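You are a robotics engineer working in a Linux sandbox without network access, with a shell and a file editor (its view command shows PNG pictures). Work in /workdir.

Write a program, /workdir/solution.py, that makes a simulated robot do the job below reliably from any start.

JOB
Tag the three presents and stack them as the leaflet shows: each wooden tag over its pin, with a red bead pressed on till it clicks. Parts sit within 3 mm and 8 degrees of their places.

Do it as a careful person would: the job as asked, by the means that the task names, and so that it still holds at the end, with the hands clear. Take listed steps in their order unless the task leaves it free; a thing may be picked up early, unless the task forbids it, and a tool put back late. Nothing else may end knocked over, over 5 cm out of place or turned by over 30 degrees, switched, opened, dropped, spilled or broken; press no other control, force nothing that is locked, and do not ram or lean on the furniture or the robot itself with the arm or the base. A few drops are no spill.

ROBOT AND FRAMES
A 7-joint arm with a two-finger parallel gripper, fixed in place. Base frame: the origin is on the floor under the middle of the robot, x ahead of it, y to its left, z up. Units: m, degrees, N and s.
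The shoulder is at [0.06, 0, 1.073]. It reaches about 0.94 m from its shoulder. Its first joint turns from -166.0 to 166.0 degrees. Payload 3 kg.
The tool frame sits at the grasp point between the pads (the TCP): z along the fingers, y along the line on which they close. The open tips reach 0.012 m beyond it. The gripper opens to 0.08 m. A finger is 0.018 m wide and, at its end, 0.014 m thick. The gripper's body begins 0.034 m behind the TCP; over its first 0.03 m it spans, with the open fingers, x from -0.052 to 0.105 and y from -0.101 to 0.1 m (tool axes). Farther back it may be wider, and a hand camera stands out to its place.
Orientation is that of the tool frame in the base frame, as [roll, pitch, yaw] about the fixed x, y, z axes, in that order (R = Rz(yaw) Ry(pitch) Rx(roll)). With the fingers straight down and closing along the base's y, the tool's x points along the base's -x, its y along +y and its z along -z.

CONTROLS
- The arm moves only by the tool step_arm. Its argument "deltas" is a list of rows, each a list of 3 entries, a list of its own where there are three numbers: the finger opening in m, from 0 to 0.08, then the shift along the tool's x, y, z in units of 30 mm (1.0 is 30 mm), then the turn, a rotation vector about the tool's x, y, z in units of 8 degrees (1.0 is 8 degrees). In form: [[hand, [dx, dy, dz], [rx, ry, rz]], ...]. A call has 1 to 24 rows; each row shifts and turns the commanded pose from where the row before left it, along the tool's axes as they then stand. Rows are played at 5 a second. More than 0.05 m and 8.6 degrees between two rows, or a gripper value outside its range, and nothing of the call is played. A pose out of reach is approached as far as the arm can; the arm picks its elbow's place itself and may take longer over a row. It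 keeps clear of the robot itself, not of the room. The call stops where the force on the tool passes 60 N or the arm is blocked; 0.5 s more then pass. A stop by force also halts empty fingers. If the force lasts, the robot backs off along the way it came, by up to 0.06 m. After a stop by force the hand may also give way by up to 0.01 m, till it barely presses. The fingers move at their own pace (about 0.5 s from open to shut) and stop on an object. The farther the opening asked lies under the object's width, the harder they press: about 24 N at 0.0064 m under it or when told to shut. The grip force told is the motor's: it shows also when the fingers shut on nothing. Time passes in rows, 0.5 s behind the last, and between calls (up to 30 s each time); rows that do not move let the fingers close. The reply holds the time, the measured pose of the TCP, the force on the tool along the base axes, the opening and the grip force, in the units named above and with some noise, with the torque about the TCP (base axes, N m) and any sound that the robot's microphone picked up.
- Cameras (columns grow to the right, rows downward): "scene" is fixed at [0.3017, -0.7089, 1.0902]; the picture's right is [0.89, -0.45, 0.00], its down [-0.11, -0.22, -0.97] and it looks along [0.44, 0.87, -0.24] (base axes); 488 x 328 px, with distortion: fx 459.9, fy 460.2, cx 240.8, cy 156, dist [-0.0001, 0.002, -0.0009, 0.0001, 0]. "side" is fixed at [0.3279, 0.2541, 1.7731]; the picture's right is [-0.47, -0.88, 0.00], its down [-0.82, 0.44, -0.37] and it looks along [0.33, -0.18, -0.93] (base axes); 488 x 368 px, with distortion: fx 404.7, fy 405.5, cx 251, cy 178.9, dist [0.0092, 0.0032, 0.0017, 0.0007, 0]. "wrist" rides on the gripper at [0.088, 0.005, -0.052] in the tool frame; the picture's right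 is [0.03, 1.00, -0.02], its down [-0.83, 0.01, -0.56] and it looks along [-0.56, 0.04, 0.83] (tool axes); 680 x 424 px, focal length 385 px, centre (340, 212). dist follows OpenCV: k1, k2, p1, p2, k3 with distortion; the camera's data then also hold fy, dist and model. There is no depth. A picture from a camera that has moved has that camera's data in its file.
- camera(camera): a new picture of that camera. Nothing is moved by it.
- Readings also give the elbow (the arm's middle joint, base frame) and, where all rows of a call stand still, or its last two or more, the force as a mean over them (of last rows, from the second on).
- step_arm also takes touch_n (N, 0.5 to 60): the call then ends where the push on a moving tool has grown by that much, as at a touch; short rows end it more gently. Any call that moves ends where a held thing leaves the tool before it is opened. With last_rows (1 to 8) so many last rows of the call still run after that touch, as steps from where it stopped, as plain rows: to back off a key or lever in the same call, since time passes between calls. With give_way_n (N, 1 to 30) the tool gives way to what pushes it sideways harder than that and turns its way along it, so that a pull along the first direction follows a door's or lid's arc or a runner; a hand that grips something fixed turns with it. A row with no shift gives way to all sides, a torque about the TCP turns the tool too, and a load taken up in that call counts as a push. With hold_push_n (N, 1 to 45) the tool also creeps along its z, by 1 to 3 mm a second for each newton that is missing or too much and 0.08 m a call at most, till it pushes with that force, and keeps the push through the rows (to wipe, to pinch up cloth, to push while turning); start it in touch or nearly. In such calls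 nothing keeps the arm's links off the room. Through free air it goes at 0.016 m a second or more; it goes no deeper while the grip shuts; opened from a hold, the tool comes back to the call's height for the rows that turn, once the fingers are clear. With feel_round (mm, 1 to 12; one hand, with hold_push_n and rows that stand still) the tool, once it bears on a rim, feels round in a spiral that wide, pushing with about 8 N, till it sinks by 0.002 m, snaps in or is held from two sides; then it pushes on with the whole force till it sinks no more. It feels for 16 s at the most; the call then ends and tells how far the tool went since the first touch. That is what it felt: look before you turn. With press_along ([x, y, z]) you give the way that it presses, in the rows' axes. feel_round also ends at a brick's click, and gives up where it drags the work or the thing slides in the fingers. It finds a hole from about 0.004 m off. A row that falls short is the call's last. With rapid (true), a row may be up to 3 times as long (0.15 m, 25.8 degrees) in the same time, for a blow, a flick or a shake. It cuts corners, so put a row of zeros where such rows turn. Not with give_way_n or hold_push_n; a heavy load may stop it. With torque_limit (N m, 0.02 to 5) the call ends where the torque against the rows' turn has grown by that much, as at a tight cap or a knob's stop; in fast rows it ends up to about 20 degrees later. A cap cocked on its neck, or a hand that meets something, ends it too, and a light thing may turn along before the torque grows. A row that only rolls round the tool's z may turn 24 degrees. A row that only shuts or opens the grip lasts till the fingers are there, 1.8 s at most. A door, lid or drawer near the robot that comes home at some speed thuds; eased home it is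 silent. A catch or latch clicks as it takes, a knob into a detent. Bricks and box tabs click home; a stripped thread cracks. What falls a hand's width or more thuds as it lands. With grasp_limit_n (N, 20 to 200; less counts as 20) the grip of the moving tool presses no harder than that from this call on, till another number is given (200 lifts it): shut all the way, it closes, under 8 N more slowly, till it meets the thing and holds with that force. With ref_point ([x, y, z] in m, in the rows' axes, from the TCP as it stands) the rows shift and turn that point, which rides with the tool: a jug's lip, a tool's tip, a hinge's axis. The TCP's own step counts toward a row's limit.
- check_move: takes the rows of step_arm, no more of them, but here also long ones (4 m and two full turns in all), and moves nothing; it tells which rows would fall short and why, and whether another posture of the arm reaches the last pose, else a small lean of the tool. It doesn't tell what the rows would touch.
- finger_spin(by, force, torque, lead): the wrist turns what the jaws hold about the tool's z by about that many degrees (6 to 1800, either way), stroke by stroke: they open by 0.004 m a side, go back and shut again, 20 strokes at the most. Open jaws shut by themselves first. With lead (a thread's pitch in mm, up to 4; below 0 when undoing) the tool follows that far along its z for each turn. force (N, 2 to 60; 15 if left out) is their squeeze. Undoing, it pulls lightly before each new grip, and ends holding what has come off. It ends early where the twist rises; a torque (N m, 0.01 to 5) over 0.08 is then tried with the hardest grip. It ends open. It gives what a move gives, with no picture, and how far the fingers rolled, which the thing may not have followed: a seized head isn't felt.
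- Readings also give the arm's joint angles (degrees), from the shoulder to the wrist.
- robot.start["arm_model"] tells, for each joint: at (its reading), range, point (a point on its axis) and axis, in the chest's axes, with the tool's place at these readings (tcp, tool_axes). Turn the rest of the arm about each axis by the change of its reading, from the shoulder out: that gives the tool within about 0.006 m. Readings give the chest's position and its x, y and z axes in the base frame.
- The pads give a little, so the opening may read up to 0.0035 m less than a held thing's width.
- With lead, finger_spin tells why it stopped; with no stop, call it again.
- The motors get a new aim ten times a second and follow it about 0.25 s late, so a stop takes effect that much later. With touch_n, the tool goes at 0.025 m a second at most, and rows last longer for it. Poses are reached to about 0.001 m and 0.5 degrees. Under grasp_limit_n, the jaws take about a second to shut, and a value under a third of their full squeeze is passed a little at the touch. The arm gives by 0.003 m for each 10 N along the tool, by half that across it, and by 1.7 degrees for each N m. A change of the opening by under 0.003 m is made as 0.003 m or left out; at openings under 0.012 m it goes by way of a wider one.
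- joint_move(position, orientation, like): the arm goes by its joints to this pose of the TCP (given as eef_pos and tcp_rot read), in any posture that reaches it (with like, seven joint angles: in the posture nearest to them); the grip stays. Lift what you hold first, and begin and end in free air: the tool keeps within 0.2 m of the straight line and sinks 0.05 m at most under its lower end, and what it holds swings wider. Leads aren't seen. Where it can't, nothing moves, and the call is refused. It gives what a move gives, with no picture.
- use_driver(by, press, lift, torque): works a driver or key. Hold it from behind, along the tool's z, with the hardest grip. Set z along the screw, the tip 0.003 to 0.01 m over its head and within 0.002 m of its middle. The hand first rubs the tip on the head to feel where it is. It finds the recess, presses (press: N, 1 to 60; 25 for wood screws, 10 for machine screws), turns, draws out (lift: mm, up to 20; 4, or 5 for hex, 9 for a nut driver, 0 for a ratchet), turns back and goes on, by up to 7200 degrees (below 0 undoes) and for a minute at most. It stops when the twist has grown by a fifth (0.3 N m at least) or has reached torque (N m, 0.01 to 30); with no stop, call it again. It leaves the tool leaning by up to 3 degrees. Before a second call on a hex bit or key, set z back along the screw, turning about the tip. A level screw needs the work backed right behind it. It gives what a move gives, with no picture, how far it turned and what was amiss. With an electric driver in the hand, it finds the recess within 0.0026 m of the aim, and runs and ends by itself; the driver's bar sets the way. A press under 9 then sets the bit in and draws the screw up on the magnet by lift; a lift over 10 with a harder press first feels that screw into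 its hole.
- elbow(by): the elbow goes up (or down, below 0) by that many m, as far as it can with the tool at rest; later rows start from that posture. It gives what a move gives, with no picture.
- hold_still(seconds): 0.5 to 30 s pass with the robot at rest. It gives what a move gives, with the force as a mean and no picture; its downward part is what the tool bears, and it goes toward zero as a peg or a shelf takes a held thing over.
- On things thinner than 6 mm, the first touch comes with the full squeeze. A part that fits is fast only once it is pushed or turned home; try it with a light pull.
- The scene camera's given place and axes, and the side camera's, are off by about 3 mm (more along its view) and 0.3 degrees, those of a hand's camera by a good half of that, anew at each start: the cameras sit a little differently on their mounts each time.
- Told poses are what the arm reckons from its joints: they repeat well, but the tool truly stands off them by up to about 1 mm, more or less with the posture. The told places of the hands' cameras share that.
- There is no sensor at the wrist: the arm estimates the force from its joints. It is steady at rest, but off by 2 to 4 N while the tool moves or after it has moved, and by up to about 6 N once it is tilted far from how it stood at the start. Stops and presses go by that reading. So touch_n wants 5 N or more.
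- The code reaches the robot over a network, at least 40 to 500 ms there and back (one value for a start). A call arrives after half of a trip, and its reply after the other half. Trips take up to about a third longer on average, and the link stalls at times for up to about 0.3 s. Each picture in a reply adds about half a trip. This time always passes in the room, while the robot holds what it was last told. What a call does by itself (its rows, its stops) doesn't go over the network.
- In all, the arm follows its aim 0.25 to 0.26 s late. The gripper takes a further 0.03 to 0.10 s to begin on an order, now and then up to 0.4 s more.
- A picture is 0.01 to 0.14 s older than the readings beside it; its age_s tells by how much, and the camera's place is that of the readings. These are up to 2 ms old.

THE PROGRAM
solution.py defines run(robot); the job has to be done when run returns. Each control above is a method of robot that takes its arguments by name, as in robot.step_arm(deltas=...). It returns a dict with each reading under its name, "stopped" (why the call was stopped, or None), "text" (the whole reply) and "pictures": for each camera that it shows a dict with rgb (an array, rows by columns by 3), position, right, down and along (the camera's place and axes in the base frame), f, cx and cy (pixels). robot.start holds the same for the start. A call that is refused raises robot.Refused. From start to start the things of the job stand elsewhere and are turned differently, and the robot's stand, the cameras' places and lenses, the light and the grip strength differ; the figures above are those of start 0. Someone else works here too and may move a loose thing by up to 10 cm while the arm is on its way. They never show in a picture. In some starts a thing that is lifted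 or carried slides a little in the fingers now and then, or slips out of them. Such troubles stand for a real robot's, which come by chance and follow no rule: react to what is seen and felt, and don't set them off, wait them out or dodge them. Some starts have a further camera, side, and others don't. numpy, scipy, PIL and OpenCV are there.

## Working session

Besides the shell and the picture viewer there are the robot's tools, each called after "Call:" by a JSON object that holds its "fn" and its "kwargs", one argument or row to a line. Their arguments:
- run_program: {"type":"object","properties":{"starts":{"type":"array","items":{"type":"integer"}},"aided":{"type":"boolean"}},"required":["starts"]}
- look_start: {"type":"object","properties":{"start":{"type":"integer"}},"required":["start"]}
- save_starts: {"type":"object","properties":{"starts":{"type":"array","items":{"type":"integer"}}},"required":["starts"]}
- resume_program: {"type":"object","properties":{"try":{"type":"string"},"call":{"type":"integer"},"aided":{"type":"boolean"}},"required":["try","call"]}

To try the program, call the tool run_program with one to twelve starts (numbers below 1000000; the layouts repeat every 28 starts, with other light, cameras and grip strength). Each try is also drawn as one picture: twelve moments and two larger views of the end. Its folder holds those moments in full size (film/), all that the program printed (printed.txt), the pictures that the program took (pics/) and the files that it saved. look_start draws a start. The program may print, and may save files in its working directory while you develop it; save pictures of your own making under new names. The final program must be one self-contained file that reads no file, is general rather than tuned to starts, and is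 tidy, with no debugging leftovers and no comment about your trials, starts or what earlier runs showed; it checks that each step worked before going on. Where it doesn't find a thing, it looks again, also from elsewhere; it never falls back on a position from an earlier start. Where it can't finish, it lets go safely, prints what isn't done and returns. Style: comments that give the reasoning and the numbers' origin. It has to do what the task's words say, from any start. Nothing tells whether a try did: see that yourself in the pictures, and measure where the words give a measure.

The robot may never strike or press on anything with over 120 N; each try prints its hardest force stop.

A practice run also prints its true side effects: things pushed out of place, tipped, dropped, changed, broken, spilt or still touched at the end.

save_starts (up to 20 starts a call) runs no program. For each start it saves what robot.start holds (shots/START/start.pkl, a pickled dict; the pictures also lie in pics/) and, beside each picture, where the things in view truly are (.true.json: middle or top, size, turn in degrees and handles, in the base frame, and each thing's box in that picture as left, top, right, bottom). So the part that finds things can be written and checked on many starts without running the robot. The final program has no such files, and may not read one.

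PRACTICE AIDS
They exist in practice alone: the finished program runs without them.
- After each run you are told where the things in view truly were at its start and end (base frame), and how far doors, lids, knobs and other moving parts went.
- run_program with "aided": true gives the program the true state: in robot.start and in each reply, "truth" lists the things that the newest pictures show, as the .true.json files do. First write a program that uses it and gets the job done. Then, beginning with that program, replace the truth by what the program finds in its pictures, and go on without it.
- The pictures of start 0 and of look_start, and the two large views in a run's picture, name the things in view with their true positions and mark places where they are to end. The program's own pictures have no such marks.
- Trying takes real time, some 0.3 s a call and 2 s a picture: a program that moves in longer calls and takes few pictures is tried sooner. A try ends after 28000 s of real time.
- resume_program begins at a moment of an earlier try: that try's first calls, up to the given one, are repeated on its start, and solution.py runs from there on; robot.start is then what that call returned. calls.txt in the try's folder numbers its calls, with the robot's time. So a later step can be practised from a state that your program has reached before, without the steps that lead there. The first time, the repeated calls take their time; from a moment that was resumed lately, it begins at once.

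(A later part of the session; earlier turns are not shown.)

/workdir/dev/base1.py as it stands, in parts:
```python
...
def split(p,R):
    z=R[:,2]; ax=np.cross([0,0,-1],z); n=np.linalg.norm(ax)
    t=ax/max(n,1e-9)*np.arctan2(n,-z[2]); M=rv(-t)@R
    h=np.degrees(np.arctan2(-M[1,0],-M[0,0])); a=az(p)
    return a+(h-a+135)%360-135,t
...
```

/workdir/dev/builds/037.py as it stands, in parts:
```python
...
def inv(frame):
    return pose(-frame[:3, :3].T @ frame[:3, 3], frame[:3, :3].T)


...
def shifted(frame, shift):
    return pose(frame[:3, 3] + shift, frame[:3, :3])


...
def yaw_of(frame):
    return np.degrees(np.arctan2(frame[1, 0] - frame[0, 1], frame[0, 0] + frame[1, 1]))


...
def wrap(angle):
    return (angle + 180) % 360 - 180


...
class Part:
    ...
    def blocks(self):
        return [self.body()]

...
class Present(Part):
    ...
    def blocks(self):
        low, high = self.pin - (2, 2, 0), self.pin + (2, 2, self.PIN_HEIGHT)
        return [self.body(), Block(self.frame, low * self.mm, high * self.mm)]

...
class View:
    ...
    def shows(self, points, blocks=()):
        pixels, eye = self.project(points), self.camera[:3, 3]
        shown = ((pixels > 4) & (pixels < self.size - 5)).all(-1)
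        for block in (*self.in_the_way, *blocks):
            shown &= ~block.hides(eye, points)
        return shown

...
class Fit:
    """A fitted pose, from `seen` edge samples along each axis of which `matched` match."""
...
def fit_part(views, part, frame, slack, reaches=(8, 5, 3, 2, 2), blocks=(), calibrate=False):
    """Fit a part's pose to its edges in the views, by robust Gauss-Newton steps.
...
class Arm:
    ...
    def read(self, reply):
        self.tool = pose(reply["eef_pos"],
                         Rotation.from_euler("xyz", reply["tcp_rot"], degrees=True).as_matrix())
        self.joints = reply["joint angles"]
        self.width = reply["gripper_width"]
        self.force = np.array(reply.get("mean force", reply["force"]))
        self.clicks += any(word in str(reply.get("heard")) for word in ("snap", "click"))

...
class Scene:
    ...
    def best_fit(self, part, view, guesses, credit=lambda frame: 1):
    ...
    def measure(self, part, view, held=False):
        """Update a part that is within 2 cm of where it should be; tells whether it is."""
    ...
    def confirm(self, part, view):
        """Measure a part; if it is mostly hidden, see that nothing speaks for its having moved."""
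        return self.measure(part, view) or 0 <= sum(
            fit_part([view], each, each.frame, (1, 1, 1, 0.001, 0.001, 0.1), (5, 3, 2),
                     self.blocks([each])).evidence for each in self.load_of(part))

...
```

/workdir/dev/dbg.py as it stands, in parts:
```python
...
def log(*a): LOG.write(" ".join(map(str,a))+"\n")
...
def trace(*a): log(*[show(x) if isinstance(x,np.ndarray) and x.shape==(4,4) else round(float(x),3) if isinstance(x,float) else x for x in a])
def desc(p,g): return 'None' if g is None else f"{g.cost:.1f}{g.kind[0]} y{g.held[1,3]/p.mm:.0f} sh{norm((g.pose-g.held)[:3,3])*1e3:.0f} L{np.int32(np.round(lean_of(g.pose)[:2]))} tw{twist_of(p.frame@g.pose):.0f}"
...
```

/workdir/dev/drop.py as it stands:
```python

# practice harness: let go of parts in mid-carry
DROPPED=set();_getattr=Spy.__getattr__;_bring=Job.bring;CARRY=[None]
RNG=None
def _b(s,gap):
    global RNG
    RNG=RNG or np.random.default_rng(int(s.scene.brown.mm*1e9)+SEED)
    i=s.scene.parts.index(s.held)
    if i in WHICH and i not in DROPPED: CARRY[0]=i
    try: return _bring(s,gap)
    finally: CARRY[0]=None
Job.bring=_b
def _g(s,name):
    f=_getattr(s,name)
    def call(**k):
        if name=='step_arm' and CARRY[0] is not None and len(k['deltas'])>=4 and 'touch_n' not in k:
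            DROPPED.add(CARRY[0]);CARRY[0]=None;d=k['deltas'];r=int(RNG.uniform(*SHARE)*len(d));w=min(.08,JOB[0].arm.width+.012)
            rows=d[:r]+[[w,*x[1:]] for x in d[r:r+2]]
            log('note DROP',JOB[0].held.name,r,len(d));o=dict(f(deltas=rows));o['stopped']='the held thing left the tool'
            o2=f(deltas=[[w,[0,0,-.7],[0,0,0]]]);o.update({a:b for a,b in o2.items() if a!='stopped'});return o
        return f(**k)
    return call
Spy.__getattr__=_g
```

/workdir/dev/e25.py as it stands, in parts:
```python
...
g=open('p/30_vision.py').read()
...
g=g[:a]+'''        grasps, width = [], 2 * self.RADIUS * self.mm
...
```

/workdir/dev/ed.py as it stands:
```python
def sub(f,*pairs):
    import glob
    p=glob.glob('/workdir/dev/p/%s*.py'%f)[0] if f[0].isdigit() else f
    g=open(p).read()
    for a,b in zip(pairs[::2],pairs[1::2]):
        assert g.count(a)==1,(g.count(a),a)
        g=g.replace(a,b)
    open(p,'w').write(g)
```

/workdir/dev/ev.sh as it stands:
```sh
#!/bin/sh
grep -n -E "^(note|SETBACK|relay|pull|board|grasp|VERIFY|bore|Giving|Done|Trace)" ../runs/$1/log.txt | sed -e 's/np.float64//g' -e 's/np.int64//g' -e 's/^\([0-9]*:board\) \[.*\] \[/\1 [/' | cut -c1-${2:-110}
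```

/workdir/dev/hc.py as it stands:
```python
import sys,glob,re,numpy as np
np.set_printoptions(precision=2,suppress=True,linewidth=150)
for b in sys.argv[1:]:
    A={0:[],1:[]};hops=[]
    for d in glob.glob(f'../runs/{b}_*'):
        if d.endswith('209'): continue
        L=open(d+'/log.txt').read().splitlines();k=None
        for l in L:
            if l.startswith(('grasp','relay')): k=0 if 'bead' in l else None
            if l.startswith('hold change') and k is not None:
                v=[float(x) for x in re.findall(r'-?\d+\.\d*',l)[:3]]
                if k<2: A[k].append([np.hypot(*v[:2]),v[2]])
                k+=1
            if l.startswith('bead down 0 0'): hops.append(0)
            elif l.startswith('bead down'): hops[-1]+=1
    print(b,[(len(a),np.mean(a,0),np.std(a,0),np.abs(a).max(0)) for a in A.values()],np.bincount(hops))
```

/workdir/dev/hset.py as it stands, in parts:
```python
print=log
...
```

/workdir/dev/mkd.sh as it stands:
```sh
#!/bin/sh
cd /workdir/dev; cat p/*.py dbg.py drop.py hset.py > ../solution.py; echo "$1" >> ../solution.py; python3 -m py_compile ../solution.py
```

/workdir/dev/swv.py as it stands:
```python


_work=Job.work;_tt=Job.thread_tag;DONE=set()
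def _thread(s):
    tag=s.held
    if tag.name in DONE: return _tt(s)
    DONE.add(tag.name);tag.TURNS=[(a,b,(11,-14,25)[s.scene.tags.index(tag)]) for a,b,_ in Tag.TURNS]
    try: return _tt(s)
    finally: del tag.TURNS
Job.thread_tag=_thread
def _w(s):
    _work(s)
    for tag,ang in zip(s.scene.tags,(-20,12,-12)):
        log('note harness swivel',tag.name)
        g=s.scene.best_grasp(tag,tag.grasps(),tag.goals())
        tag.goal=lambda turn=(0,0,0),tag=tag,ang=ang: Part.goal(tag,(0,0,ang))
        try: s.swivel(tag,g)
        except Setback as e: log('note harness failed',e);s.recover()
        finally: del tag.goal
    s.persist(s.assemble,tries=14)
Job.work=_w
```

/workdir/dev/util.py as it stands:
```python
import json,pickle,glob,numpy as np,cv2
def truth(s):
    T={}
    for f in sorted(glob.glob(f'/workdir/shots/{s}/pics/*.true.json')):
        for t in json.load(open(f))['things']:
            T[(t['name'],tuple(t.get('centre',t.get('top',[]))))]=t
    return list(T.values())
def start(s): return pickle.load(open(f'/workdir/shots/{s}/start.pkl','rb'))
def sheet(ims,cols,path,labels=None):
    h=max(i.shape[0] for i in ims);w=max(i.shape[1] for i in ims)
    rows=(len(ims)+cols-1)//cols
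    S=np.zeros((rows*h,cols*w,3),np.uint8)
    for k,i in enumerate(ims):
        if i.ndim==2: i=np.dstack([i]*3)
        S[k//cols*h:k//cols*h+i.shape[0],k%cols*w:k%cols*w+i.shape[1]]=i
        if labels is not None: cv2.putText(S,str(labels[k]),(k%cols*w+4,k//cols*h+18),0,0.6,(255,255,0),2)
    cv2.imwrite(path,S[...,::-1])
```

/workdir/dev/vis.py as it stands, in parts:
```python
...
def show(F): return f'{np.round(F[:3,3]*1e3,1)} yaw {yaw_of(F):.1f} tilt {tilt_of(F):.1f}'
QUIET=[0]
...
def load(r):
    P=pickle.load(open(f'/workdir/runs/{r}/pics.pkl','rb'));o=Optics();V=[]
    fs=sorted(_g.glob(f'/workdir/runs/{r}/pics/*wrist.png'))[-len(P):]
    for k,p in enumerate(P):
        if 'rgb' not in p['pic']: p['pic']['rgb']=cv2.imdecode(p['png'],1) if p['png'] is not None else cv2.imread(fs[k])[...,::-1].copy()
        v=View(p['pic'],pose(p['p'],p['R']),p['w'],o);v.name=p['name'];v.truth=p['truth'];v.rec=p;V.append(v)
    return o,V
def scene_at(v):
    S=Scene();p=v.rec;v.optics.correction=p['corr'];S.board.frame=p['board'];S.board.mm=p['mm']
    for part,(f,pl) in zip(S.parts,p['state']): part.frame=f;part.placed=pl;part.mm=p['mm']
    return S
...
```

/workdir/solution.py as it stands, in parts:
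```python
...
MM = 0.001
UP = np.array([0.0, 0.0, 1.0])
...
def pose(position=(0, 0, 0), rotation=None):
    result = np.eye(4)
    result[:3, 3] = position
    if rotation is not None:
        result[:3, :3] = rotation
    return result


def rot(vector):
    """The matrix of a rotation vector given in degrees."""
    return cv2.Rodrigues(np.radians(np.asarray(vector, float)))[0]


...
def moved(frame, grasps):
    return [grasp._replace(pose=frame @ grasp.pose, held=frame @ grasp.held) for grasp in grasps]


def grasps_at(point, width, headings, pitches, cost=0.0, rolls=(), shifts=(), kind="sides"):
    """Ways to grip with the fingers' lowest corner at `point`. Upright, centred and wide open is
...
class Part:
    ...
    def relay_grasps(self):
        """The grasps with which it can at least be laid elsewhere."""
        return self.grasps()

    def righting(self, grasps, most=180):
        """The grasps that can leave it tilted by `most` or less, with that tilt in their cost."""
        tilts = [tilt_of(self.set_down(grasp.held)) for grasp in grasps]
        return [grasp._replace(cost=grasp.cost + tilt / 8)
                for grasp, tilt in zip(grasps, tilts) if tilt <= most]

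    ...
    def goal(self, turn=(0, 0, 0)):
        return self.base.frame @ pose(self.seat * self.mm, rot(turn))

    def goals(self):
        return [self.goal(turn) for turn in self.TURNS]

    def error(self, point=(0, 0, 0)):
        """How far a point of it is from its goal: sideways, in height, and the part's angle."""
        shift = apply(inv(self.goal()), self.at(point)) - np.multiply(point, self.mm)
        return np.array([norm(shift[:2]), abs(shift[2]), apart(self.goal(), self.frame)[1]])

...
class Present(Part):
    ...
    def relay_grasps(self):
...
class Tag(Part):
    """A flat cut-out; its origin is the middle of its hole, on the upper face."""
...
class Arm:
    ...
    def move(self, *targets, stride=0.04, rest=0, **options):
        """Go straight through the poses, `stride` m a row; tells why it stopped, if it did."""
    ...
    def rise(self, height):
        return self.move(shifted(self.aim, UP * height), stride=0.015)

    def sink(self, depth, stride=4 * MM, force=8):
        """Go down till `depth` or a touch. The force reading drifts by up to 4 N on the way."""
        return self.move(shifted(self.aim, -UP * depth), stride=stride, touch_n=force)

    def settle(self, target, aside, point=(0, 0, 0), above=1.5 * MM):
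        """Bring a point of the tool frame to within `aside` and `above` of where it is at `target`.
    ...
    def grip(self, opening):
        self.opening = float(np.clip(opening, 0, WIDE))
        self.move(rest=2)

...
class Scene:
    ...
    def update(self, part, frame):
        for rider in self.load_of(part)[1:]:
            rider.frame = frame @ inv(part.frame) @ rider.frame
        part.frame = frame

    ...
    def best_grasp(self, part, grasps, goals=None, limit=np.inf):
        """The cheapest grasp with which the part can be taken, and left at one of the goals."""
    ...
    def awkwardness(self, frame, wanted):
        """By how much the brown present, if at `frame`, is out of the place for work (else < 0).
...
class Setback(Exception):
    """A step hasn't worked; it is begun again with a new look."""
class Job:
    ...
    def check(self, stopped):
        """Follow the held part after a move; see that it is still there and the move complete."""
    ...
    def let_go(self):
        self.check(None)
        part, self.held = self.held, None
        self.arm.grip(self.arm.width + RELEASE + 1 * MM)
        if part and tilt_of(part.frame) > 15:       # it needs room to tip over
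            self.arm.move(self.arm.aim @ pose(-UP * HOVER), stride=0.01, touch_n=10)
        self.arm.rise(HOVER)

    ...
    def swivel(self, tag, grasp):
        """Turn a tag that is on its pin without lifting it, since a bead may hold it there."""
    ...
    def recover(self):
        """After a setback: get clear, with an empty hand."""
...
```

View /workdir/v/a.png

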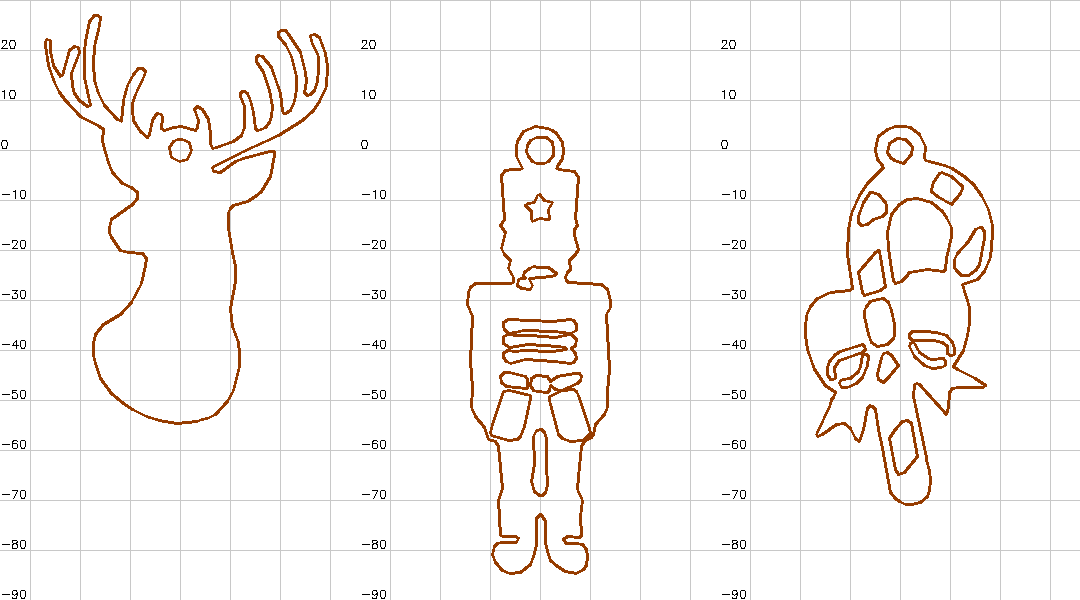

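```bash
cd /workdir/dev; python3 - <<'E'
from ed import sub
sub('30','''        self.handles = []       # middle and width of what an 18 mm pad meets at each handle's y
        for y in handles:
            x = loops[0][np.abs(loops[0][:, 1] - y) < 9.5, 0]
            self.handles.append((np.array([(x.min() + x.max()) / 2, y, -self.THICKNESS]), np.ptp(x)))
        for loop in loops:
''','''        self.outline, self.handles = loops[0], handles
        self.bead = None        # the one that is to keep it on its pin
        for loop in loops:
''',
'''    def grasps(self):
        # The camera goes on the hole's side, so that it sees hole and pin together.
        grasps = []
        for rank, (point, width) in enumerate(self.handles):
            point, width = point * self.mm, width * self.mm
''','''    def section(self, y):
        """Middle and width, in m, of what the 18 mm wide pads meet at a `y` of its outline."""
        x = self.outline[np.abs(self.outline[:, 1] - y) < 9.5, 0]
        middle = np.array([(x.min() + x.max()) / 2, y, -self.THICKNESS])
        return middle * self.mm, np.ptp(x) * self.mm

    def grasps(self):
        # The camera goes on the hole's side, so that it sees hole and pin together.
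        grasps = []
        for rank, (point, width) in enumerate(map(self.section, self.handles)):
''',
'''        for point, width in self.handles:
            handle = pose((point + UP * self.THICKNESS * face_down) * self.mm,
                          rot((0, 180 * face_down, 0)))
            grasps += moved(handle, grasps_at(UP * 0.6 * MM, width * self.mm, (-90, 90), (10, 15),
                                              3, shifts=(4,), kind="flat"))
        return self.righting(grasps, 83)
''','''        for point, width in map(self.section, self.handles):
            handle = pose(point + UP * self.THICKNESS * self.mm * face_down,
                          rot((0, 180 * face_down, 0)))
            grasps += moved(handle, grasps_at(UP * 0.6 * MM, width, (-90, 90), (10, 15), 3,
                                              shifts=(4,), kind="flat"))
        return self.righting(grasps, 83)

    def straddles(self):
        """Ways to set the fingers loosely round it, best as far as can be from its hole."""
        return [grasp for y in (self.low[1] + 1, self.low[1] - 3, -40)
                for point, width in [self.section(y)]
                for grasp in grasps_at(point + UP * 0.6 * MM, width, (-90, 90), (10, 20),
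                                       abs(y - self.low[1]) / 20, kind="flat")]
''',
'''        tag.base, tag.seat = present, present.pin + UP * Tag.THICKNESS
''','''        tag.base, tag.seat, tag.bead = present, present.pin + UP * Tag.THICKNESS, bead
''')
sub('60','''[tag.handles[0][0] for tag in self.tags]''','''[(0, tag.handles[0], 0) for tag in self.tags]''')
sub('70','''    def seize(self, part, grasp):
        arm, scene = self.arm, self.scene
''','''    def reach_for(self, part, grasp):
        """Bring the open fingers down round a part, after a last look from just above it."""
        arm, scene = self.arm, self.scene
''',
'''                arm.settle(target, 1.5 * MM, above=0.3 * MM)
            # Shut fast or fully, they may climb that edge, which gives a hard jolt.
            arm.grip(grasp.width + 3 * MM)
            arm.grip(grasp.width - 2.5 * MM)
        else:
            self.check(arm.move(down, stride=4 * MM, touch_n=8))
            arm.grip(0)
''','''                arm.settle(target, 1.5 * MM, above=0.3 * MM)
        else:
            self.check(arm.move(down, stride=4 * MM, touch_n=8))

    def seize(self, part, grasp):
        arm = self.arm
        self.reach_for(part, grasp)
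        if grasp.kind == "flat":
            # Shut fast or fully, the tips may climb the low edge, which gives a hard jolt.
            arm.grip(grasp.width + 3 * MM)
            arm.grip(grasp.width - 2.5 * MM)
        else:
            arm.grip(0)
''',
'''        """Turn a tag that is on its pin without lifting it, since a bead may hold it there."""
        self.seize(tag, grasp)
''','''        """Push a tag round on its pin. Gripped, it would take the light present along."""
        self.reach_for(tag, grasp)
        self.arm.grip(grasp.width + 1 * MM)
''',
'''            grasp = scene.best_grasp(part, part.grasps(), part.goals())
            trace("grasp", part.name, desc(part, grasp))
            if grasp and isinstance(part, Tag) and all(part.error()[:2] < 2.5 * MM):
                return self.swivel(part, grasp)
''','''            if isinstance(part, Tag) and (part.bead.placed or all(part.error()[:2] < 2.5 * MM)):
                straddle = scene.best_grasp(part, part.straddles(), [part.goal()])
                trace("note swivel", part.name, desc(part, straddle))
                if straddle:
                    return self.swivel(part, straddle)
                if part.bead.placed:
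                    raise Setback(f"the {part.name} can't be turned under its bead")
            grasp = scene.best_grasp(part, part.grasps(), part.goals())
            trace("grasp", part.name, desc(part, grasp))
''')
E
grep -n "handles" p/*.py | cut -c1-140
cat p/*.py dbg.py swv.py | sed -e 's/g=s.scene.best_grasp(tag,tag.grasps(),tag.goals())/g=s.scene.best_grasp(tag,tag.straddles(),[tag.goal()])/' > ../solution.py; python3 -m py_compile ../solution.py && cp ../solution.py builds/038.py
python3 - <<'E'
from vis import *
o,V=load('037_start232');S=scene_at(V[-1])
for t in S.tags:
    f=t.frame
    for a in (-40,-25,-12,-6,6,9,12,15,25,40):
        t.frame=t.goal((0,0,a));g=S.best_grasp(t,t.straddles(),[t.goal()]);print(a,g and round(g.cost,1),end='; ')
    t.frame=f;print(len(t.grasps()),len(t.relay_grasps()),S.awkwardness(S.brown.frame,np.zeros((0,3))))
E
```

```text
p/30_vision.py:191:    def __init__(self, name, outlines, handles):
p/30_vision.py:195:        self.outline, self.handles = loops[0], handles
p/30_vision.py:216:        for rank, (point, width) in enumerate(map(self.section, self.handles)):
p/30_vision.py:227:        for point, width in map(self.section, self.handles):
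p/30_vision.py:349:    # A tag's handles lie where its sides are near parallel and have no notch to catch a pad.
p/60_scene.py:291:        handles = pins + [(0, tag.handles[0], 0) for tag in self.tags]
p/60_scene.py:292:        spots = apply(frame, np.vstack([pins, handles]) * self.brown.mm)
-40 0.4; -25 0.4; -12 0.4; -6 0.4; 6 1.3; 9 1.3; 12 None; 15 None; 25 None; 40 None; 198 120 -0.018302817740453094
-40 0.4; -25 0.4; -12 0.3; -6 0.3; 6 0.3; 9 0.3; 12 0.3; 15 0.3; 25 2.1; 40 2.4; 264 160 -0.018302817740453094
-40 1.2; -25 0.3; -12 0.3; -6 0.3; 6 0.2; 9 0.2; 12 0.2; 15 0.2; 25 0.2; 40 0.2; 132 80 -0.018302817740453094
```

Call:
{"fn": "run_program", "kwargs": {
  "starts": [222,226,231],
  "aided": true
}}

```text
start 222: the program ran to its end; ended at 845 s after 537 calls; force stops 0; side effects: none; picture: runs/038_start222/film.png
truly, at the start (base frame, m): big brown present middle [0.564, 0.408, 0.786], turned -119.0 degrees; slim green present middle [0.335, 0.598, 0.786], turned 103.0 degrees; starry present middle [0.443, 0.716, 0.786], turned -44.0 degrees; reindeer tag middle [0.802, 0.13, 0.767], turned 123.0 degrees; nutcracker tag middle [0.755, 0.194, 0.767], turned -37.0 degrees; candy cane tag middle [0.71, 0.257, 0.767], turned 143.0 degrees; red bead middle [0.565, 0.168, 0.766], turned 107.0 degrees; red bead middle [0.726, 0.039, 0.766], turned -104.0 degrees; red bead middle [0.665, 0.175, 0.766], turned 98.0 degrees; tagging board middle [0.572, 0.373, 0.757], turned -58.0 degrees
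truly, at the end (base frame, m): big brown present middle [0.57, 0.402, 0.786], turned -122.0 degrees; slim green present middle [0.569, 0.399, 0.829], turned -122.0 degrees; starry present middle [0.524, 0.328, 0.829], turned -125.0 degrees; reindeer tag middle [0.614, 0.463, 0.803], turned -123.0 degrees; nutcracker tag middle [0.572, 0.396, 0.847], turned -122.0 degrees; candy cane tag middle [0.527, 0.325, 0.847], turned -124.0 degrees; red bead middle [0.625, 0.456, 0.813], turned -23.0 degrees; red bead middle [0.554, 0.307, 0.857], turned -93.0 degrees; red bead middle [0.605, 0.376, 0.857], turned 110.0 degrees; tagging board middle [0.572, 0.373, 0.757], turned -58.0 degrees; tagging leaflet middle [0.826, 0.528, 0.882], turned -63.0 degrees
Trying again: the reindeer tag doesn't sit right on the brown present.
Trying again: the nutcracker tag doesn't sit right on the green present.
Trying again: the candy cane tag doesn't sit right on the starry present.
Trying again: the red bead isn't where it was.
Trying again: the nutcracker tag doesn't sit right on the green present.
Done: the presents are stacked and tagged, and all three beads have clicked.
t 845.0 calls 537 pics 140 cpu 98

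start 226: the program ran to its end; ended at 914 s after 641 calls; force stops 0; side effects: none; picture: runs/038_start226/film.png
truly, at the start (base frame, m): big brown present middle [0.31, 0.387, 0.784], turned -174.0 degrees; slim green present middle [0.135, 0.502, 0.784], turned 170.0 degrees; starry present middle [0.008, 0.635, 0.784], turned 8.0 degrees; reindeer tag middle [0.639, 0.439, 0.766], turned -28.0 degrees; nutcracker tag middle [0.555, 0.449, 0.766], turned -174.0 degrees; candy cane tag middle [0.485, 0.469, 0.766], turned 178.0 degrees; red bead middle [0.467, 0.306, 0.764], turned -117.0 degrees; red bead middle [0.673, 0.367, 0.756], turned 151.0 degrees; red bead middle [0.57, 0.309, 0.764], turned 43.0 degrees; tagging board middle [0.316, 0.454, 0.756], turned -14.0 degrees
truly, at the end (base frame, m): big brown present middle [0.322, 0.398, 0.784], turned -169.0 degrees; slim green present middle [0.319, 0.397, 0.825], turned -169.0 degrees; starry present middle [0.24, 0.381, 0.825], turned -169.0 degrees; reindeer tag middle [0.394, 0.407, 0.8], turned -171.0 degrees; nutcracker tag middle [0.32, 0.393, 0.842], turned -170.0 degrees; candy cane tag middle [0.243, 0.377, 0.842], turned -170.0 degrees; red bead middle [0.397, 0.395, 0.81], turned -25.0 degrees; red bead middle [0.247, 0.347, 0.852], turned -58.0 degrees; red bead middle [0.327, 0.357, 0.852], turned 134.0 degrees; tagging board middle [0.317, 0.454, 0.756], turned -14.0 degrees; tagging leaflet middle [0.387, 0.743, 0.881], turned -4.0 degrees
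Trying again: the green present isn't where it was.
Trying again: the reindeer tag doesn't sit right on the brown present.
Trying again: the nutcracker tag doesn't sit right on the green present.
Trying again: the candy cane tag doesn't sit right on the starry present.
Trying again: the candy cane tag doesn't sit right on the starry present.
Trying again: the reindeer tag doesn't sit right on the brown present.
Done: the presents are stacked and tagged, and all three beads have clicked.
t 913.5 calls 641 pics 155 cpu 89

start 231: the program ran to its end; ended at 732 s after 475 calls; force stops 0; side effects: none; picture: runs/038_start231/film.png
truly, at the start (base frame, m): big brown present middle [0.507, 0.495, 0.771], turned 142.0 degrees; slim green present middle [0.342, 0.464, 0.771], turned 21.0 degrees; starry present middle [0.273, 0.681, 0.771], turned 109.0 degrees; reindeer tag middle [0.733, 0.253, 0.752], turned 121.0 degrees; nutcracker tag middle [0.686, 0.312, 0.752], turned -70.0 degrees; candy cane tag middle [0.63, 0.366, 0.752], turned 136.0 degrees; red bead middle [0.588, 0.305, 0.751], turned 16.0 degrees; red bead middle [0.511, 0.261, 0.751], turned -83.0 degrees; red bead middle [0.65, 0.245, 0.751], turned 27.0 degrees; tagging board middle [0.475, 0.453, 0.742], turned -48.0 degrees
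truly, at the end (base frame, m): big brown present middle [0.494, 0.516, 0.771], turned 143.0 degrees; slim green present middle [0.492, 0.518, 0.814], turned 143.0 degrees; starry present middle [0.425, 0.568, 0.814], turned 143.0 degrees; reindeer tag middle [0.551, 0.468, 0.788], turned 143.0 degrees; nutcracker tag middle [0.489, 0.514, 0.831], turned 142.0 degrees; candy cane tag middle [0.423, 0.564, 0.831], turned 141.0 degrees; red bead middle [0.466, 0.484, 0.841], turned 43.0 degrees; red bead middle [0.544, 0.457, 0.798], turned -55.0 degrees; red bead middle [0.404, 0.54, 0.841], turned 54.0 degrees; tagging board middle [0.476, 0.454, 0.742], turned -48.0 degrees; tagging leaflet middle [0.681, 0.695, 0.867], turned -60.0 degrees
Trying again: the reindeer tag doesn't sit right on the brown present.
Trying again: the nutcracker tag doesn't sit right on the green present.
Trying again: the candy cane tag doesn't sit right on the starry present.
Done: the presents are stacked and tagged, and all three beads have clicked.
t 732.4 calls 475 pics 123 cpu 91
```

```bash
cd /workdir/dev; for s in 222 226 231; do echo == $s; ./ev.sh 038_start$s 90 | grep -v -e board -e "sit right" -e grasp | grep -e tag -e note -e SETBACK; done; python3 hc.py 038
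```

```text
== 222
189:VERIFY reindeer tag False [ 0.25  0.   11.14]
234:note swivel reindeer tag 2.1f y-40 sh0 L[0 0] tw119
257:VERIFY reindeer tag True [0.33 0.   0.33]
300:VERIFY nutcracker tag False [ 0.2  0.  14.3]
344:note swivel nutcracker tag 0.3f y-84 sh0 L[0 0] tw94
362:VERIFY nutcracker tag True [0.94 0.   1.15]
411:VERIFY candy cane tag False [ 0.64  0.   25.11]
454:note swivel candy cane tag 0.5f y-70 sh0 L[0 0] tw140
471:VERIFY candy cane tag True [0.64 0.   0.15]
691:SETBACK the red bead isn't where it was
800:note harness swivel reindeer tag
812:note harness swivel nutcracker tag
838:note harness swivel candy cane tag
1016:note swivel reindeer tag 0.4f y-54 sh0 L[0 0] tw91
1039:VERIFY reindeer tag True [0.51 0.   0.53]
1044:note swivel nutcracker tag 0.4f y-84 sh0 L[0 0] tw115
1062:VERIFY nutcracker tag False [1.75 0.   1.73]
1173:note swivel nutcracker tag 0.4f y-84 sh0 L[0 0] tw110
1191:VERIFY nutcracker tag True [1.46 0.   0.28]
1198:note swivel candy cane tag 0.3f y-70 sh0 L[0 0] tw97
1220:VERIFY candy cane tag True [0.59 0.   1.16]
== 226
139:SETBACK the green present isn't where it was
316:VERIFY reindeer tag False [ 0.36  0.   11.14]
361:note swivel reindeer tag None
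401:VERIFY reindeer tag True [0.33 0.   0.09]
447:VERIFY nutcracker tag False [ 0.28  0.   14.14]
489:note swivel nutcracker tag 0.1f y-84 sh0 L[0 0] tw30
508:VERIFY nutcracker tag True [0.84 0.   1.41]
564:VERIFY candy cane tag False [ 0.64  0.   25.2 ]
597:note swivel candy cane tag 0.1f y-70 sh0 L[0 0] tw58
620:VERIFY candy cane tag False [8.75 0.   3.1 ]
738:note swivel candy cane tag 0.1f y-70 sh0 L[0 0] tw31
757:VERIFY candy cane tag True [0.78 0.   0.3 ]
966:note harness swivel reindeer tag
978:note harness swivel nutcracker tag
993:note harness swivel candy cane tag
1099:note swivel reindeer tag 0.1f y-54 sh0 L[0 0] tw30
1132:VERIFY reindeer tag False [0.61 0.   4.88]
1170:note swivel reindeer tag 0.1f y-54 sh0 L[0 0] tw43
1191:VERIFY reindeer tag True [0.5  0.   1.51]
1196:note swivel nutcracker tag 0.1f y-84 sh0 L[0 0] tw51
1215:VERIFY nutcracker tag True [0.91 0.   1.06]
1220:note swivel candy cane tag 0.1f y-70 sh0 L[0 0] tw30
1241:VERIFY candy cane tag True [0.85 0.   1.16]
== 231
256:VERIFY reindeer tag False [ 0.24  0.   11.38]
303:note swivel reindeer tag 1.9f y-40 sh0 L[0 0] tw20
324:VERIFY reindeer tag True [0.53 0.   1.18]
368:VERIFY nutcracker tag False [ 0.23  0.   14.01]
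410:note swivel nutcracker tag 0.3f y-84 sh0 L[0 0] tw-10
428:VERIFY nutcracker tag True [1.05 0.   0.82]
483:VERIFY candy cane tag False [ 0.3   0.   25.44]
522:note swivel candy cane tag 0.2f y-70 sh0 L[0 0] tw19
544:VERIFY candy cane tag True [0.81 0.   1.3 ]
745:note harness swivel reindeer tag
757:note harness swivel nutcracker tag
772:note harness swivel candy cane tag
829:note swivel reindeer tag 0.3f y-54 sh0 L[0 0] tw-8
850:VERIFY reindeer tag True [0.45 0.   0.52]
855:note swivel nutcracker tag 0.2f y-84 sh0 L[0 0] tw13
873:VERIFY nutcracker tag True [1.09 0.   1.22]
880:note swivel candy cane tag 0.3f y-70 sh0 L[0 0] tw-15
907:VERIFY candy cane tag True [0.43 0.   1.87]
038 [(9, array([0.25, 0.07]), array([0.15, 0.18]), array([0.42, 0.5 ])), (9, array([ 0.28, -0.08]), array([0.17, 0.18]), array([0.58, 0.3 ]))] [9]
```

```bash
cd /workdir/dev; f(){ sed -n "$2,$3p" ../runs/$1/log.txt | grep -v -e " fit " -e elbow | sed -e 's/q \[[^]]*\] *//' -e "s/{'touch_n': \([0-9]*\)}/T\1/" -e 's/  */ /g' | cut -c1-130; }; f 038_start226 597 622; echo; f 038_start222 1044 1063; echo; f 038_start222 1173 1235
```

```text
note swivel candy cane tag 0.1f y-70 sh0 L[0 0] tw58
 #282 409.4 step_ n=6 [206.9 398.6 883.9] F [-0.6, 0.5, 0.1] w 27.8 
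 #283 pic 79
candy cane tag is 0.997 540.0 [247.8 348. 843.9] yaw -142.5 tilt 0.0
 #284 411.1 step_ n=4 [207.1 398.5 883.8] F [-1.9, -0.1, 0.2] w 27.8 
settle 0 [-0.4 -0.05 -0.22]
 #285 413.7 step_ n=10 T6 [206.9 399. 853.1] F [-2.0, -1.1, 1.1] w 27.4 stopped in row 10: the force on the tool changed by as muc
 #286 414.8 step_ n=2 [206.8 398.9 853.1] F [-0.59, 0.08, 0.74] w 8.9 
 #287 417.7 step_ n=9 T8 [233. 411.4 853.6] F [-1.9, -0.2, -0.7] w 8.9 
 #288 419.1 step_ n=2 [233. 411.4 853.6] F [-1.92, -0.21, -0.76] w 17.8 
 #289 420.2 step_ n=3 [233. 411. 882.8] F [-2.4, 0.1, -0.7] w 17.8 
 #290 421.0 step_ n=1 [232.3 411.3 912.7] F [-1.9, 0.3, 1.0] w 17.8 
 #291 422.9 step_ n=5 [244.2 377.7 942.6] F [-0.82, 0.27, -0.12] w 79.9 
 #292 pic 80
 TRUTH starry present (0.232, 0.379, 0.825) -174.0 0
 TRUTH candy cane tag (0.236, 0.376, 0.842) -179.0 0
starry present is 1.0 185.0 [233.1 379. 841.4] yaw -174.1 tilt 0.0
candy cane tag is 1.0 37.0 [245.2 346. 844.3] yaw -171.0 tilt 0.0
VERIFY candy cane tag False [8.75 0. 3.1 ]
SETBACK the candy cane tag doesn't sit right on the starry present
 #293 424.9 step_ n=2 [244.8 377.4 962.9] F [0.8, 0.2, 0.8] w 79.9 

note swivel nutcracker tag 0.4f y-84 sh0 L[0 0] tw115
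 #451 716.9 step_ n=6 [530.7 410. 888.4] F [0.6, -0.8, 0.7] w 38.9 
 #452 pic 118
nutcracker tag is 0.996 481.0 [605.2 377.1 848.7] yaw -113.6 tilt 0.0
 #453 718.5 step_ n=4 [530.6 409.6 888.6] F [-1.0, 0.2, 1.2] w 38.9 
settle 0 [ 0.07 0.06 -0.28]
 #454 721.2 step_ n=10 T6 [531.7 409.7 857.6] F [-0.4, -0.8, 3.5] w 38.9 stopped in row 10: the force on the tool changed by as mu
 #455 722.4 step_ n=2 [531.7 409.7 857.7] F [0.46, -0.91, 1.88] w 19.1 
 #456 723.9 step_ n=5 T8 [537.1 420.7 857.7] F [0.0, -1.9, 0.8] w 19.1 
 #457 725.1 step_ n=2 [537. 420.6 857.7] F [0.52, -0.94, 0.15] w 27.8 
 #458 726.2 step_ n=3 [536.8 420.5 887.6] F [0.9, -0.1, -0.3] w 27.8 
 #459 728.0 step_ n=6 [579.8 391.5 945.7] F [0.02, 0.82, 1.13] w 79.6 
 #460 pic 119
 TRUTH slim green present (0.571, 0.403, 0.829) -124.0 0
 TRUTH nutcracker tag (0.573, 0.398, 0.847) -122.0 0
 TRUTH red bead (0.606, 0.379, 0.857) 108.0 0
green present is 1.0 195.0 [571. 403.1 845.7] yaw -124.4 tilt 0.0
nutcracker tag is 0.995 461.0 [605.7 377.3 848.7] yaw -122.6 tilt 0.0
VERIFY nutcracker tag False [1.75 0. 1.73]
SETBACK the nutcracker tag doesn't sit right on the green present

note swivel nutcracker tag 0.4f y-84 sh0 L[0 0] tw110
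 #510 807.9 step_ n=6 [533.9 414. 888.4] F [-0.5, -1.6, -0.4] w 38.9 
 #511 pic 134
nutcracker tag is 0.996 481.0 [604.9 375.5 848.7] yaw -119.2 tilt 0.0
 #512 809.6 step_ n=4 [534. 415.2 888. ] F [-0.5, -1.1, -0.6] w 38.9 
settle 0 [-0.08 -0. 0.26]
 #513 812.2 step_ n=10 T6 [534.6 415.7 857.8] F [0.0, -1.0, 1.7] w 38.9 stopped in row 10: the force on the tool changed by as muc
 #514 813.4 step_ n=2 [534.1 415.2 857.9] F [0.21, -0.63, 0.9] w 19.8 
 #515 814.6 step_ n=3 T8 [535.5 418.5 857.9] F [-0.9, -0.9, 0.7] w 19.8 
 #516 815.7 step_ n=2 [535.5 418.5 857.9] F [-0.75, -0.77, 0.7] w 28.8 
 #517 816.9 step_ n=3 [535.4 418.3 887.6] F [-0.2, -0.8, -1.1] w 28.8 
 #518 818.7 step_ n=6 [579.9 389.8 945.3] F [0.19, -1.1, -0.27] w 79.6 
 #520 pic 135
 TRUTH slim green present (0.569, 0.399, 0.829) -122.0 0
 TRUTH nutcracker tag (0.572, 0.396, 0.847) -122.0 0
green present is 1.0 198.0 [569. 399.3 845.7] yaw -122.1 tilt 0.0
nutcracker tag is 0.995 461.0 [604.7 375.2 848.7] yaw -121.8 tilt 0.0
VERIFY nutcracker tag True [1.46 0. 0.28]
 #521 822.2 step_ n=6 [544.5 316.3 962.8] F [0.22, -0.02, 0.1] w 79.6 
 #522 pic 136
candy cane tag is 0.921 445.0 [553.5 308.8 848.7] yaw -134.4 tilt 0.0
note swivel candy cane tag 0.3f y-70 sh0 L[0 0] tw97
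 #523 825.7 step_ n=6 [503.2 354.9 888.1] F [0.5, -0.7, 0.8] w 27.4 
 #524 pic 137
candy cane tag is 1.0 447.0 [553.2 309. 848.7] yaw -134.4 tilt 0.0
 #525 827.3 step_ n=4 [503.4 355.4 888.5] F [0.7, -0.8, 0.3] w 27.4 
settle 0 [-0.12 -0.18 -0.24]
 #526 830.0 step_ n=10 T6 [503.6 355.2 857.7] F [1.0, -1.0, 1.4] w 27.4 stopped in row 10: the force on the tool changed by as muc
 #527 831.5 step_ n=2 [503.6 355.1 857.7] F [1.03, -0.85, 0.85] w 9.0 
 #528 833.1 step_ n=5 T8 [495.3 343.7 858. ] F [-0.4, 0.1, -0.2] w 9.0 
 #529 834.2 step_ n=2 [495.4 343.7 857.9] F [-0.21, 0.04, -0.42] w 17.9 
 #530 835.4 step_ n=3 [495.2 343.6 887.4] F [-0.5, 0.7, -1.2] w 17.9 
 #531 837.2 step_ n=6 [534.8 320. 945.8] F [-0.49, -0.38, -0.64] w 80.0 
 #533 pic 138
 TRUTH starry present (0.524, 0.328, 0.829) -125.0 0
 TRUTH candy cane tag (0.527, 0.325, 0.847) -124.0 0
 TRUTH red bead (0.554, 0.307, 0.857) -93.0 0
starry present is 0.99 208.0 [524.1 327.9 845.7] yaw -124.4 tilt 0.0
candy cane tag is 0.945 441.0 [554.2 307.1 848.7] yaw -123.3 tilt 0.0
VERIFY candy cane tag True [0.59 0. 1.16]
 #534 841.2 step_ n=6 [609.2 374.5 983.8] F [-1.36, -0.04, 0.27] w 80.0 
 #536 pic 139
brown present is 0.992 332.0 [570.2 401.7 801.9] yaw -122.4 tilt 0.0
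green present is 1.0 239.0 [569.1 399. 845.7] yaw -122.1 tilt 0.0
nutcracker tag is 0.995 459.0 [605. 375. 848.7] yaw -121.8 tilt 0.0
starry present is 0.819 247.0 [524.4 327.8 845.7] yaw -124.4 tilt 0.0
candy cane tag is 0.956 414.0 [554.5 307. 848.7] yaw -123.3 tilt 0.0
reindeer tag is 1.0 401.0 [626.1 456.2 804.9] yaw -122.9 tilt 0.0
INSPECT green present False [0.56 0. 0.3 ]
INSPECT starry present False [1.08 0. 2.05]
INSPECT reindeer tag False [0.48 0. 0.5 ]
```

```bash
cd /workdir/dev; cat > reg.py <<'E'
# reg.py out.pkl runs... : measure each part in each picture from the state before
from vis import *
import sys
QUIET[0]=1;res={}
for run in sys.argv[2:]:
    o,V=load(run);L=open(f'../runs/{run}/log.txt').read().split(' pic ')[1:]
    for k,v in enumerate(V):
        S=scene_at(v)
        for i,p in enumerate(S.parts):
            if p.frame is not None and S.board.frame is not None and p.name+' is' in L[k] and v.shows(p.middle()[None]+UP*.03)[0]:
                f=S.best_fit(p,v,[p.frame]);res[run,k,i]=f and (round(f.score,2),f.count)
pickle.dump(res,open(sys.argv[1],'wb'))
E
R="038_start226 038_start222 035_start224 035_start225 035_start229 035_start232 034_start218"
(python3 reg.py /tmp/r0.pkl $R &) ; sleep 5
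python3 - <<'E'
from ed import sub
sub('40','''    for reach in reaches:
        normal, gradient''','''    counts = []
    for reach in reaches:
        normal, gradient''',
'''        step = np.linalg.solve(normal, gradient)
''','''        counts.append(seen)
        step = np.linalg.solve(normal, gradient)
''',
'''    return Fit(frame, matched, seen)
''','''    # A pose mustn't get rid of its misses by sinking out of sight.
    return Fit(frame, matched, seen if seen.sum() > counts[0].sum() / 3 else counts[0])
''')
sub('70','''        """Push a tag round on its pin. Gripped, it would take the light present along."""
        self.reach_for(tag, grasp)
        self.arm.grip(grasp.width + 1 * MM)
        turn, hold = wrap(yaw_of(tag.goal()) - yaw_of(tag.frame)), inv(tag.frame) @ self.arm.tool
''','''        """Push a tag round on its pin. A grip, or tips on the paper, would drag the present."""
        arm = self.arm
        self.reach_for(tag, grasp)
        arm.settle(shifted(arm.tool, UP * 1 * MM), 1 * MM, above=0.3 * MM)
        arm.grip(grasp.width + 1 * MM)
        turn, hold = wrap(yaw_of(tag.goal()) - yaw_of(tag.frame)), inv(tag.frame) @ arm.tool
''',
'''        self.arm.move(*[frame @ hold for frame in frames], touch_n=8)
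        tag.frame = self.arm.tool @ inv(hold)
''','''        arm.move(*[frame @ hold for frame in frames], touch_n=8)
        tag.frame = arm.tool @ inv(hold)
''')
E
time python3 reg.py /tmp/r1.pkl $R; sleep 5; python3 - <<'E'
import pickle
a,b=(pickle.load(open(f'/tmp/r{i}.pkl','rb')) for i in (0,1))
print(len(a),sum(v is not None for v in a.values()))
for k in a:
    if a[k]!=b[k]: print(k,a[k],b[k])
E
```

```text
1042 1018
real	2m29.501s
user	2m23.667s
sys	0m0.746s
```

```bash
cd /workdir/dev; python3 - <<'E'
from vis import *
o,V=load('038_start226');v=V[80];S=scene_at(v);t=S.tags[2];t.placed=False
S.confirm(t.base,v);print(show(t.frame));f=S.best_fit(t,v,[t.frame]);print(f and (f.score,f.count,show(f.frame)));S.measure(t,v)
print(fit_part([v],t,t.frame,t.SLACK,(3,),S.blocks([t])).count)
E
```

```text
starry present fit 0.176 197.0 [239.7 382.4 839.7] yaw -164.8 tilt 5.8 True [[87, 72, 46], [197, 203, 188]]
starry present fit 0.176 197.0 [239.7 382.4 839.7] yaw -164.8 tilt 5.8 True [[87, 72, 46], [197, 203, 188]]
starry present fit 1.0 185.0 [233.1 378.9 841.4] yaw -174.1 tilt 0.1 True [[34, 68, 39], [195, 202, 187]]
starry present fit 1.0 185.0 [233.1 378.9 841.4] yaw -174.1 tilt 0.1 True [[34, 68, 39], [195, 202, 187]]
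starry present fit 1.0 185.0 [233.1 378.9 841.4] yaw -174.1 tilt 0.1 True [[34, 68, 39], [195, 202, 187]]
starry present is 1.0 185.0 [233.1 379.  841.4] yaw -174.1 tilt 0.0
[248.2 347.8 844.4] yaw -167.9 tilt 0.2
candy cane tag fit 0.48 545.0 [247.9 348.  844.1] yaw -168.2 tilt 2.8 True [[101, 82, 55], [100, 81, 55]]
None
candy cane tag fit 0.48 545.0 [247.9 348.  844.1] yaw -168.2 tilt 2.8 True [[101, 82, 55], [100, 81, 55]]
candy cane tag fit 0.48 545.0 [247.9 348.  844.1] yaw -168.2 tilt 2.8 True [[101, 82, 55], [100, 81, 55]]
candy cane tag fit 0.988 537.0 [237.  345.2 844.8] yaw -178.8 tilt 0.3 True [[99, 79, 53], [93, 86, 75]]
candy cane tag fit 0.988 537.0 [237.  345.2 844.7] yaw -178.8 tilt 0.3 True [[99, 79, 53], [93, 86, 75]]
candy cane tag is 0.988 537.0 [236.9 345.4 844.3] yaw -178.8 tilt 0.0
537.0
```

```bash
cd /workdir/dev; python3 - <<'E'
from ed import sub
sub('70','''    except (Setback, robot.Refused) as reason:
        print(f"Giving up: {reason}.")
        job.recover()
    job.arm.rise(0.05)
''','''    except Exception as reason:     # whatever it is, the hand must end empty and clear
        print(f"Giving up: {reason}.")
        job.abandon()
    job.arm.rise(0.05)
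''',
'''        except Setback:
            if self.held:
                self.arm.sink(0.15, force=6)
                self.held = None
                self.let_go()
''','''        except Setback:
            self.abandon()

    def abandon(self):
        """Leave whatever is between the fingers on what lies below."""
        if self.held:
            self.arm.sink(0.4, force=6)
            self.scene.update(self.held, self.arm.tool @ inv(self.hold))
            self.held = None
        self.let_go()
''')
E
./mkd.sh "WHICH=(1,4,5,7);SHARE=(0,.9);SEED=3"; cp ../solution.py builds/039.py; cat hset.py | head -20
```

```text
print=log
_persist=Job.persist
LAST=[]
def _p(s,step,tries):
    def guarded():
        try: step()
        except Setback as e:
            LAST.append(str(e))
            if len(LAST)>3 and len(set(LAST[-4:]))==1 and 'slipped' not in LAST[-1]: log('note STUCK',e);s.recover();return
            raise
    return _persist(s,guarded,tries+10)
Job.persist=_p
```

Call:
{"fn": "run_program", "kwargs": {
  "starts": [223,227,228,230],
  "aided": true
}}

```text
start 223: the program ran to its end; ended at 474 s after 259 calls; force stops 0; side effects: none; picture: runs/039_start223/film.png
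truly, at the start (base frame, m): big brown present middle [0.473, 0.537, 0.771], turned -44.0 degrees; slim green present middle [0.317, 0.736, 0.771], turned -39.0 degrees; starry present middle [0.247, 0.768, 0.771], turned -46.0 degrees; reindeer tag middle [0.706, 0.317, 0.752], turned -61.0 degrees; nutcracker tag middle [0.649, 0.376, 0.752], turned -58.0 degrees; candy cane tag middle [0.604, 0.433, 0.752], turned -52.0 degrees; red bead middle [0.609, 0.204, 0.751], turned 34.0 degrees; red bead middle [0.605, 0.264, 0.751], turned -107.0 degrees; red bead middle [0.499, 0.302, 0.751], turned 87.0 degrees; tagging board middle [0.445, 0.52, 0.742], turned -48.0 degrees
truly, at the end (base frame, m): big brown present middle [0.425, 0.555, 0.771], turned -39.0 degrees; slim green present middle [0.427, 0.553, 0.814], turned -39.0 degrees; starry present middle [0.493, 0.5, 0.814], turned -40.0 degrees; reindeer tag middle [0.37, 0.605, 0.788], turned -39.0 degrees; nutcracker tag middle [0.467, 0.538, 0.788], turned 141.0 degrees; candy cane tag middle [0.604, 0.433, 0.752], turned -52.0 degrees; red bead middle [0.609, 0.204, 0.751], turned 34.0 degrees; red bead middle [0.605, 0.264, 0.751], turned -107.0 degrees; red bead middle [0.499, 0.302, 0.751], turned 87.0 degrees; tagging board middle [0.445, 0.52, 0.742], turned -48.0 degrees; tagging leaflet middle [0.585, 0.853, 0.867], turned -56.0 degrees; succulent middle [0.84, 0.561, 0.787], turned -87.0 degrees

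start 227: the program ran to its end; ended at 1060 s after 539 calls; force stops 0; side effects: none; picture: runs/039_start227/film.png
truly, at the start (base frame, m): big brown present middle [0.665, 0.41, 0.774], turned -67.0 degrees; slim green present middle [0.532, 0.588, 0.774], turned 132.0 degrees; starry present middle [0.404, 0.7, 0.771], turned -81.0 degrees; reindeer tag middle [0.849, 0.156, 0.756], turned 127.0 degrees; nutcracker tag middle [0.797, 0.212, 0.756], turned -24.0 degrees; candy cane tag middle [0.762, 0.271, 0.756], turned -66.0 degrees; red bead middle [0.634, 0.145, 0.755], turned 141.0 degrees; red bead middle [0.768, 0.121, 0.755], turned -157.0 degrees; red bead middle [0.731, 0.199, 0.755], turned 18.0 degrees
truly, at the end (base frame, m): big brown present middle [0.617, 0.469, 0.774], turned -59.0 degrees; slim green present middle [0.618, 0.466, 0.816], turned -59.0 degrees; starry present middle [0.659, 0.398, 0.816], turned -59.0 degrees; reindeer tag middle [0.584, 0.533, 0.791], turned -60.0 degrees; nutcracker tag middle [0.621, 0.468, 0.833], turned -59.0 degrees; candy cane tag middle [0.662, 0.4, 0.833], turned -60.0 degrees; red bead middle [0.653, 0.488, 0.843], turned 100.0 degrees; red bead middle [0.689, 0.415, 0.843], turned -142.0 degrees; red bead middle [0.594, 0.541, 0.801], turned 33.0 degrees; tagging board middle [0.628, 0.382, 0.747], turned -58.0 degrees; tagging leaflet middle [0.821, 0.657, 0.871], turned -56.0 degrees

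start 228: the program ran to its end; ended at 724 s after 442 calls; force stops 0; side effects: none; picture: runs/039_start228/film.png
truly, at the start (base frame, m): big brown present middle [0.473, 0.604, 0.78], turned 165.0 degrees; slim green present middle [0.309, 0.665, 0.78], turned 163.0 degrees; starry present middle [0.207, 0.83, 0.78], turned 75.0 degrees; reindeer tag middle [0.738, 0.442, 0.762], turned -47.0 degrees; nutcracker tag middle [0.672, 0.486, 0.762], turned -19.0 degrees; candy cane tag middle [0.616, 0.518, 0.762], turned 142.0 degrees; red bead middle [0.677, 0.314, 0.761], turned -110.0 degrees; red bead middle [0.551, 0.365, 0.761], turned 20.0 degrees; red bead middle [0.578, 0.378, 0.761], turned 58.0 degrees
truly, at the end (base frame, m): big brown present middle [0.442, 0.621, 0.78], turned 166.0 degrees; slim green present middle [0.44, 0.622, 0.822], turned 166.0 degrees; starry present middle [0.362, 0.641, 0.822], turned 166.0 degrees; reindeer tag middle [0.51, 0.599, 0.797], turned 165.0 degrees; nutcracker tag middle [0.439, 0.619, 0.838], turned 165.0 degrees; candy cane tag middle [0.362, 0.638, 0.838], turned 166.0 degrees; red bead middle [0.43, 0.583, 0.848], turned -2.0 degrees; red bead middle [0.354, 0.608, 0.848], turned -62.0 degrees; red bead middle [0.508, 0.587, 0.806], turned 127.0 degrees; tagging board middle [0.447, 0.555, 0.753], turned -32.0 degrees; tagging leaflet middle [0.633, 0.803, 0.878], turned -41.0 degrees

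start 230: the program ran to its end; ended at 2130 s after 1119 calls; force stops 0; side effects: none; picture: runs/039_start230/film.png
truly, at the start (base frame, m): big brown present middle [0.557, 0.556, 0.782], turned -60.0 degrees; slim green present middle [0.465, 0.452, 0.782], turned -128.0 degrees; starry present middle [0.304, 0.732, 0.782], turned 38.0 degrees; reindeer tag middle [0.793, 0.29, 0.764], turned 130.0 degrees; nutcracker tag middle [0.737, 0.354, 0.764], turned 135.0 degrees; candy cane tag middle [0.692, 0.406, 0.764], turned 107.0 degrees; red bead middle [0.584, 0.274, 0.762], turned 6.0 degrees; red bead middle [0.589, 0.305, 0.762], turned 109.0 degrees; red bead middle [0.691, 0.23, 0.762], turned -1.0 degrees; tagging board middle [0.545, 0.507, 0.754], turned -52.0 degrees
truly, at the end (base frame, m): big brown present middle [0.529, 0.578, 0.782], turned -50.0 degrees; slim green present middle [0.53, 0.575, 0.825], turned -50.0 degrees; starry present middle [0.584, 0.511, 0.825], turned -50.0 degrees; reindeer tag middle [0.484, 0.636, 0.799], turned -50.0 degrees; nutcracker tag middle [0.533, 0.577, 0.842], turned -50.0 degrees; candy cane tag middle [0.587, 0.514, 0.842], turned -50.0 degrees; red bead middle [0.494, 0.646, 0.809], turned 17.0 degrees; red bead middle [0.562, 0.602, 0.852], turned 136.0 degrees; red bead middle [0.611, 0.533, 0.852], turned 42.0 degrees; tagging board middle [0.559, 0.506, 0.754], turned -51.0 degrees; tagging leaflet middle [0.769, 0.691, 0.879], turned -51.0 degrees
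```

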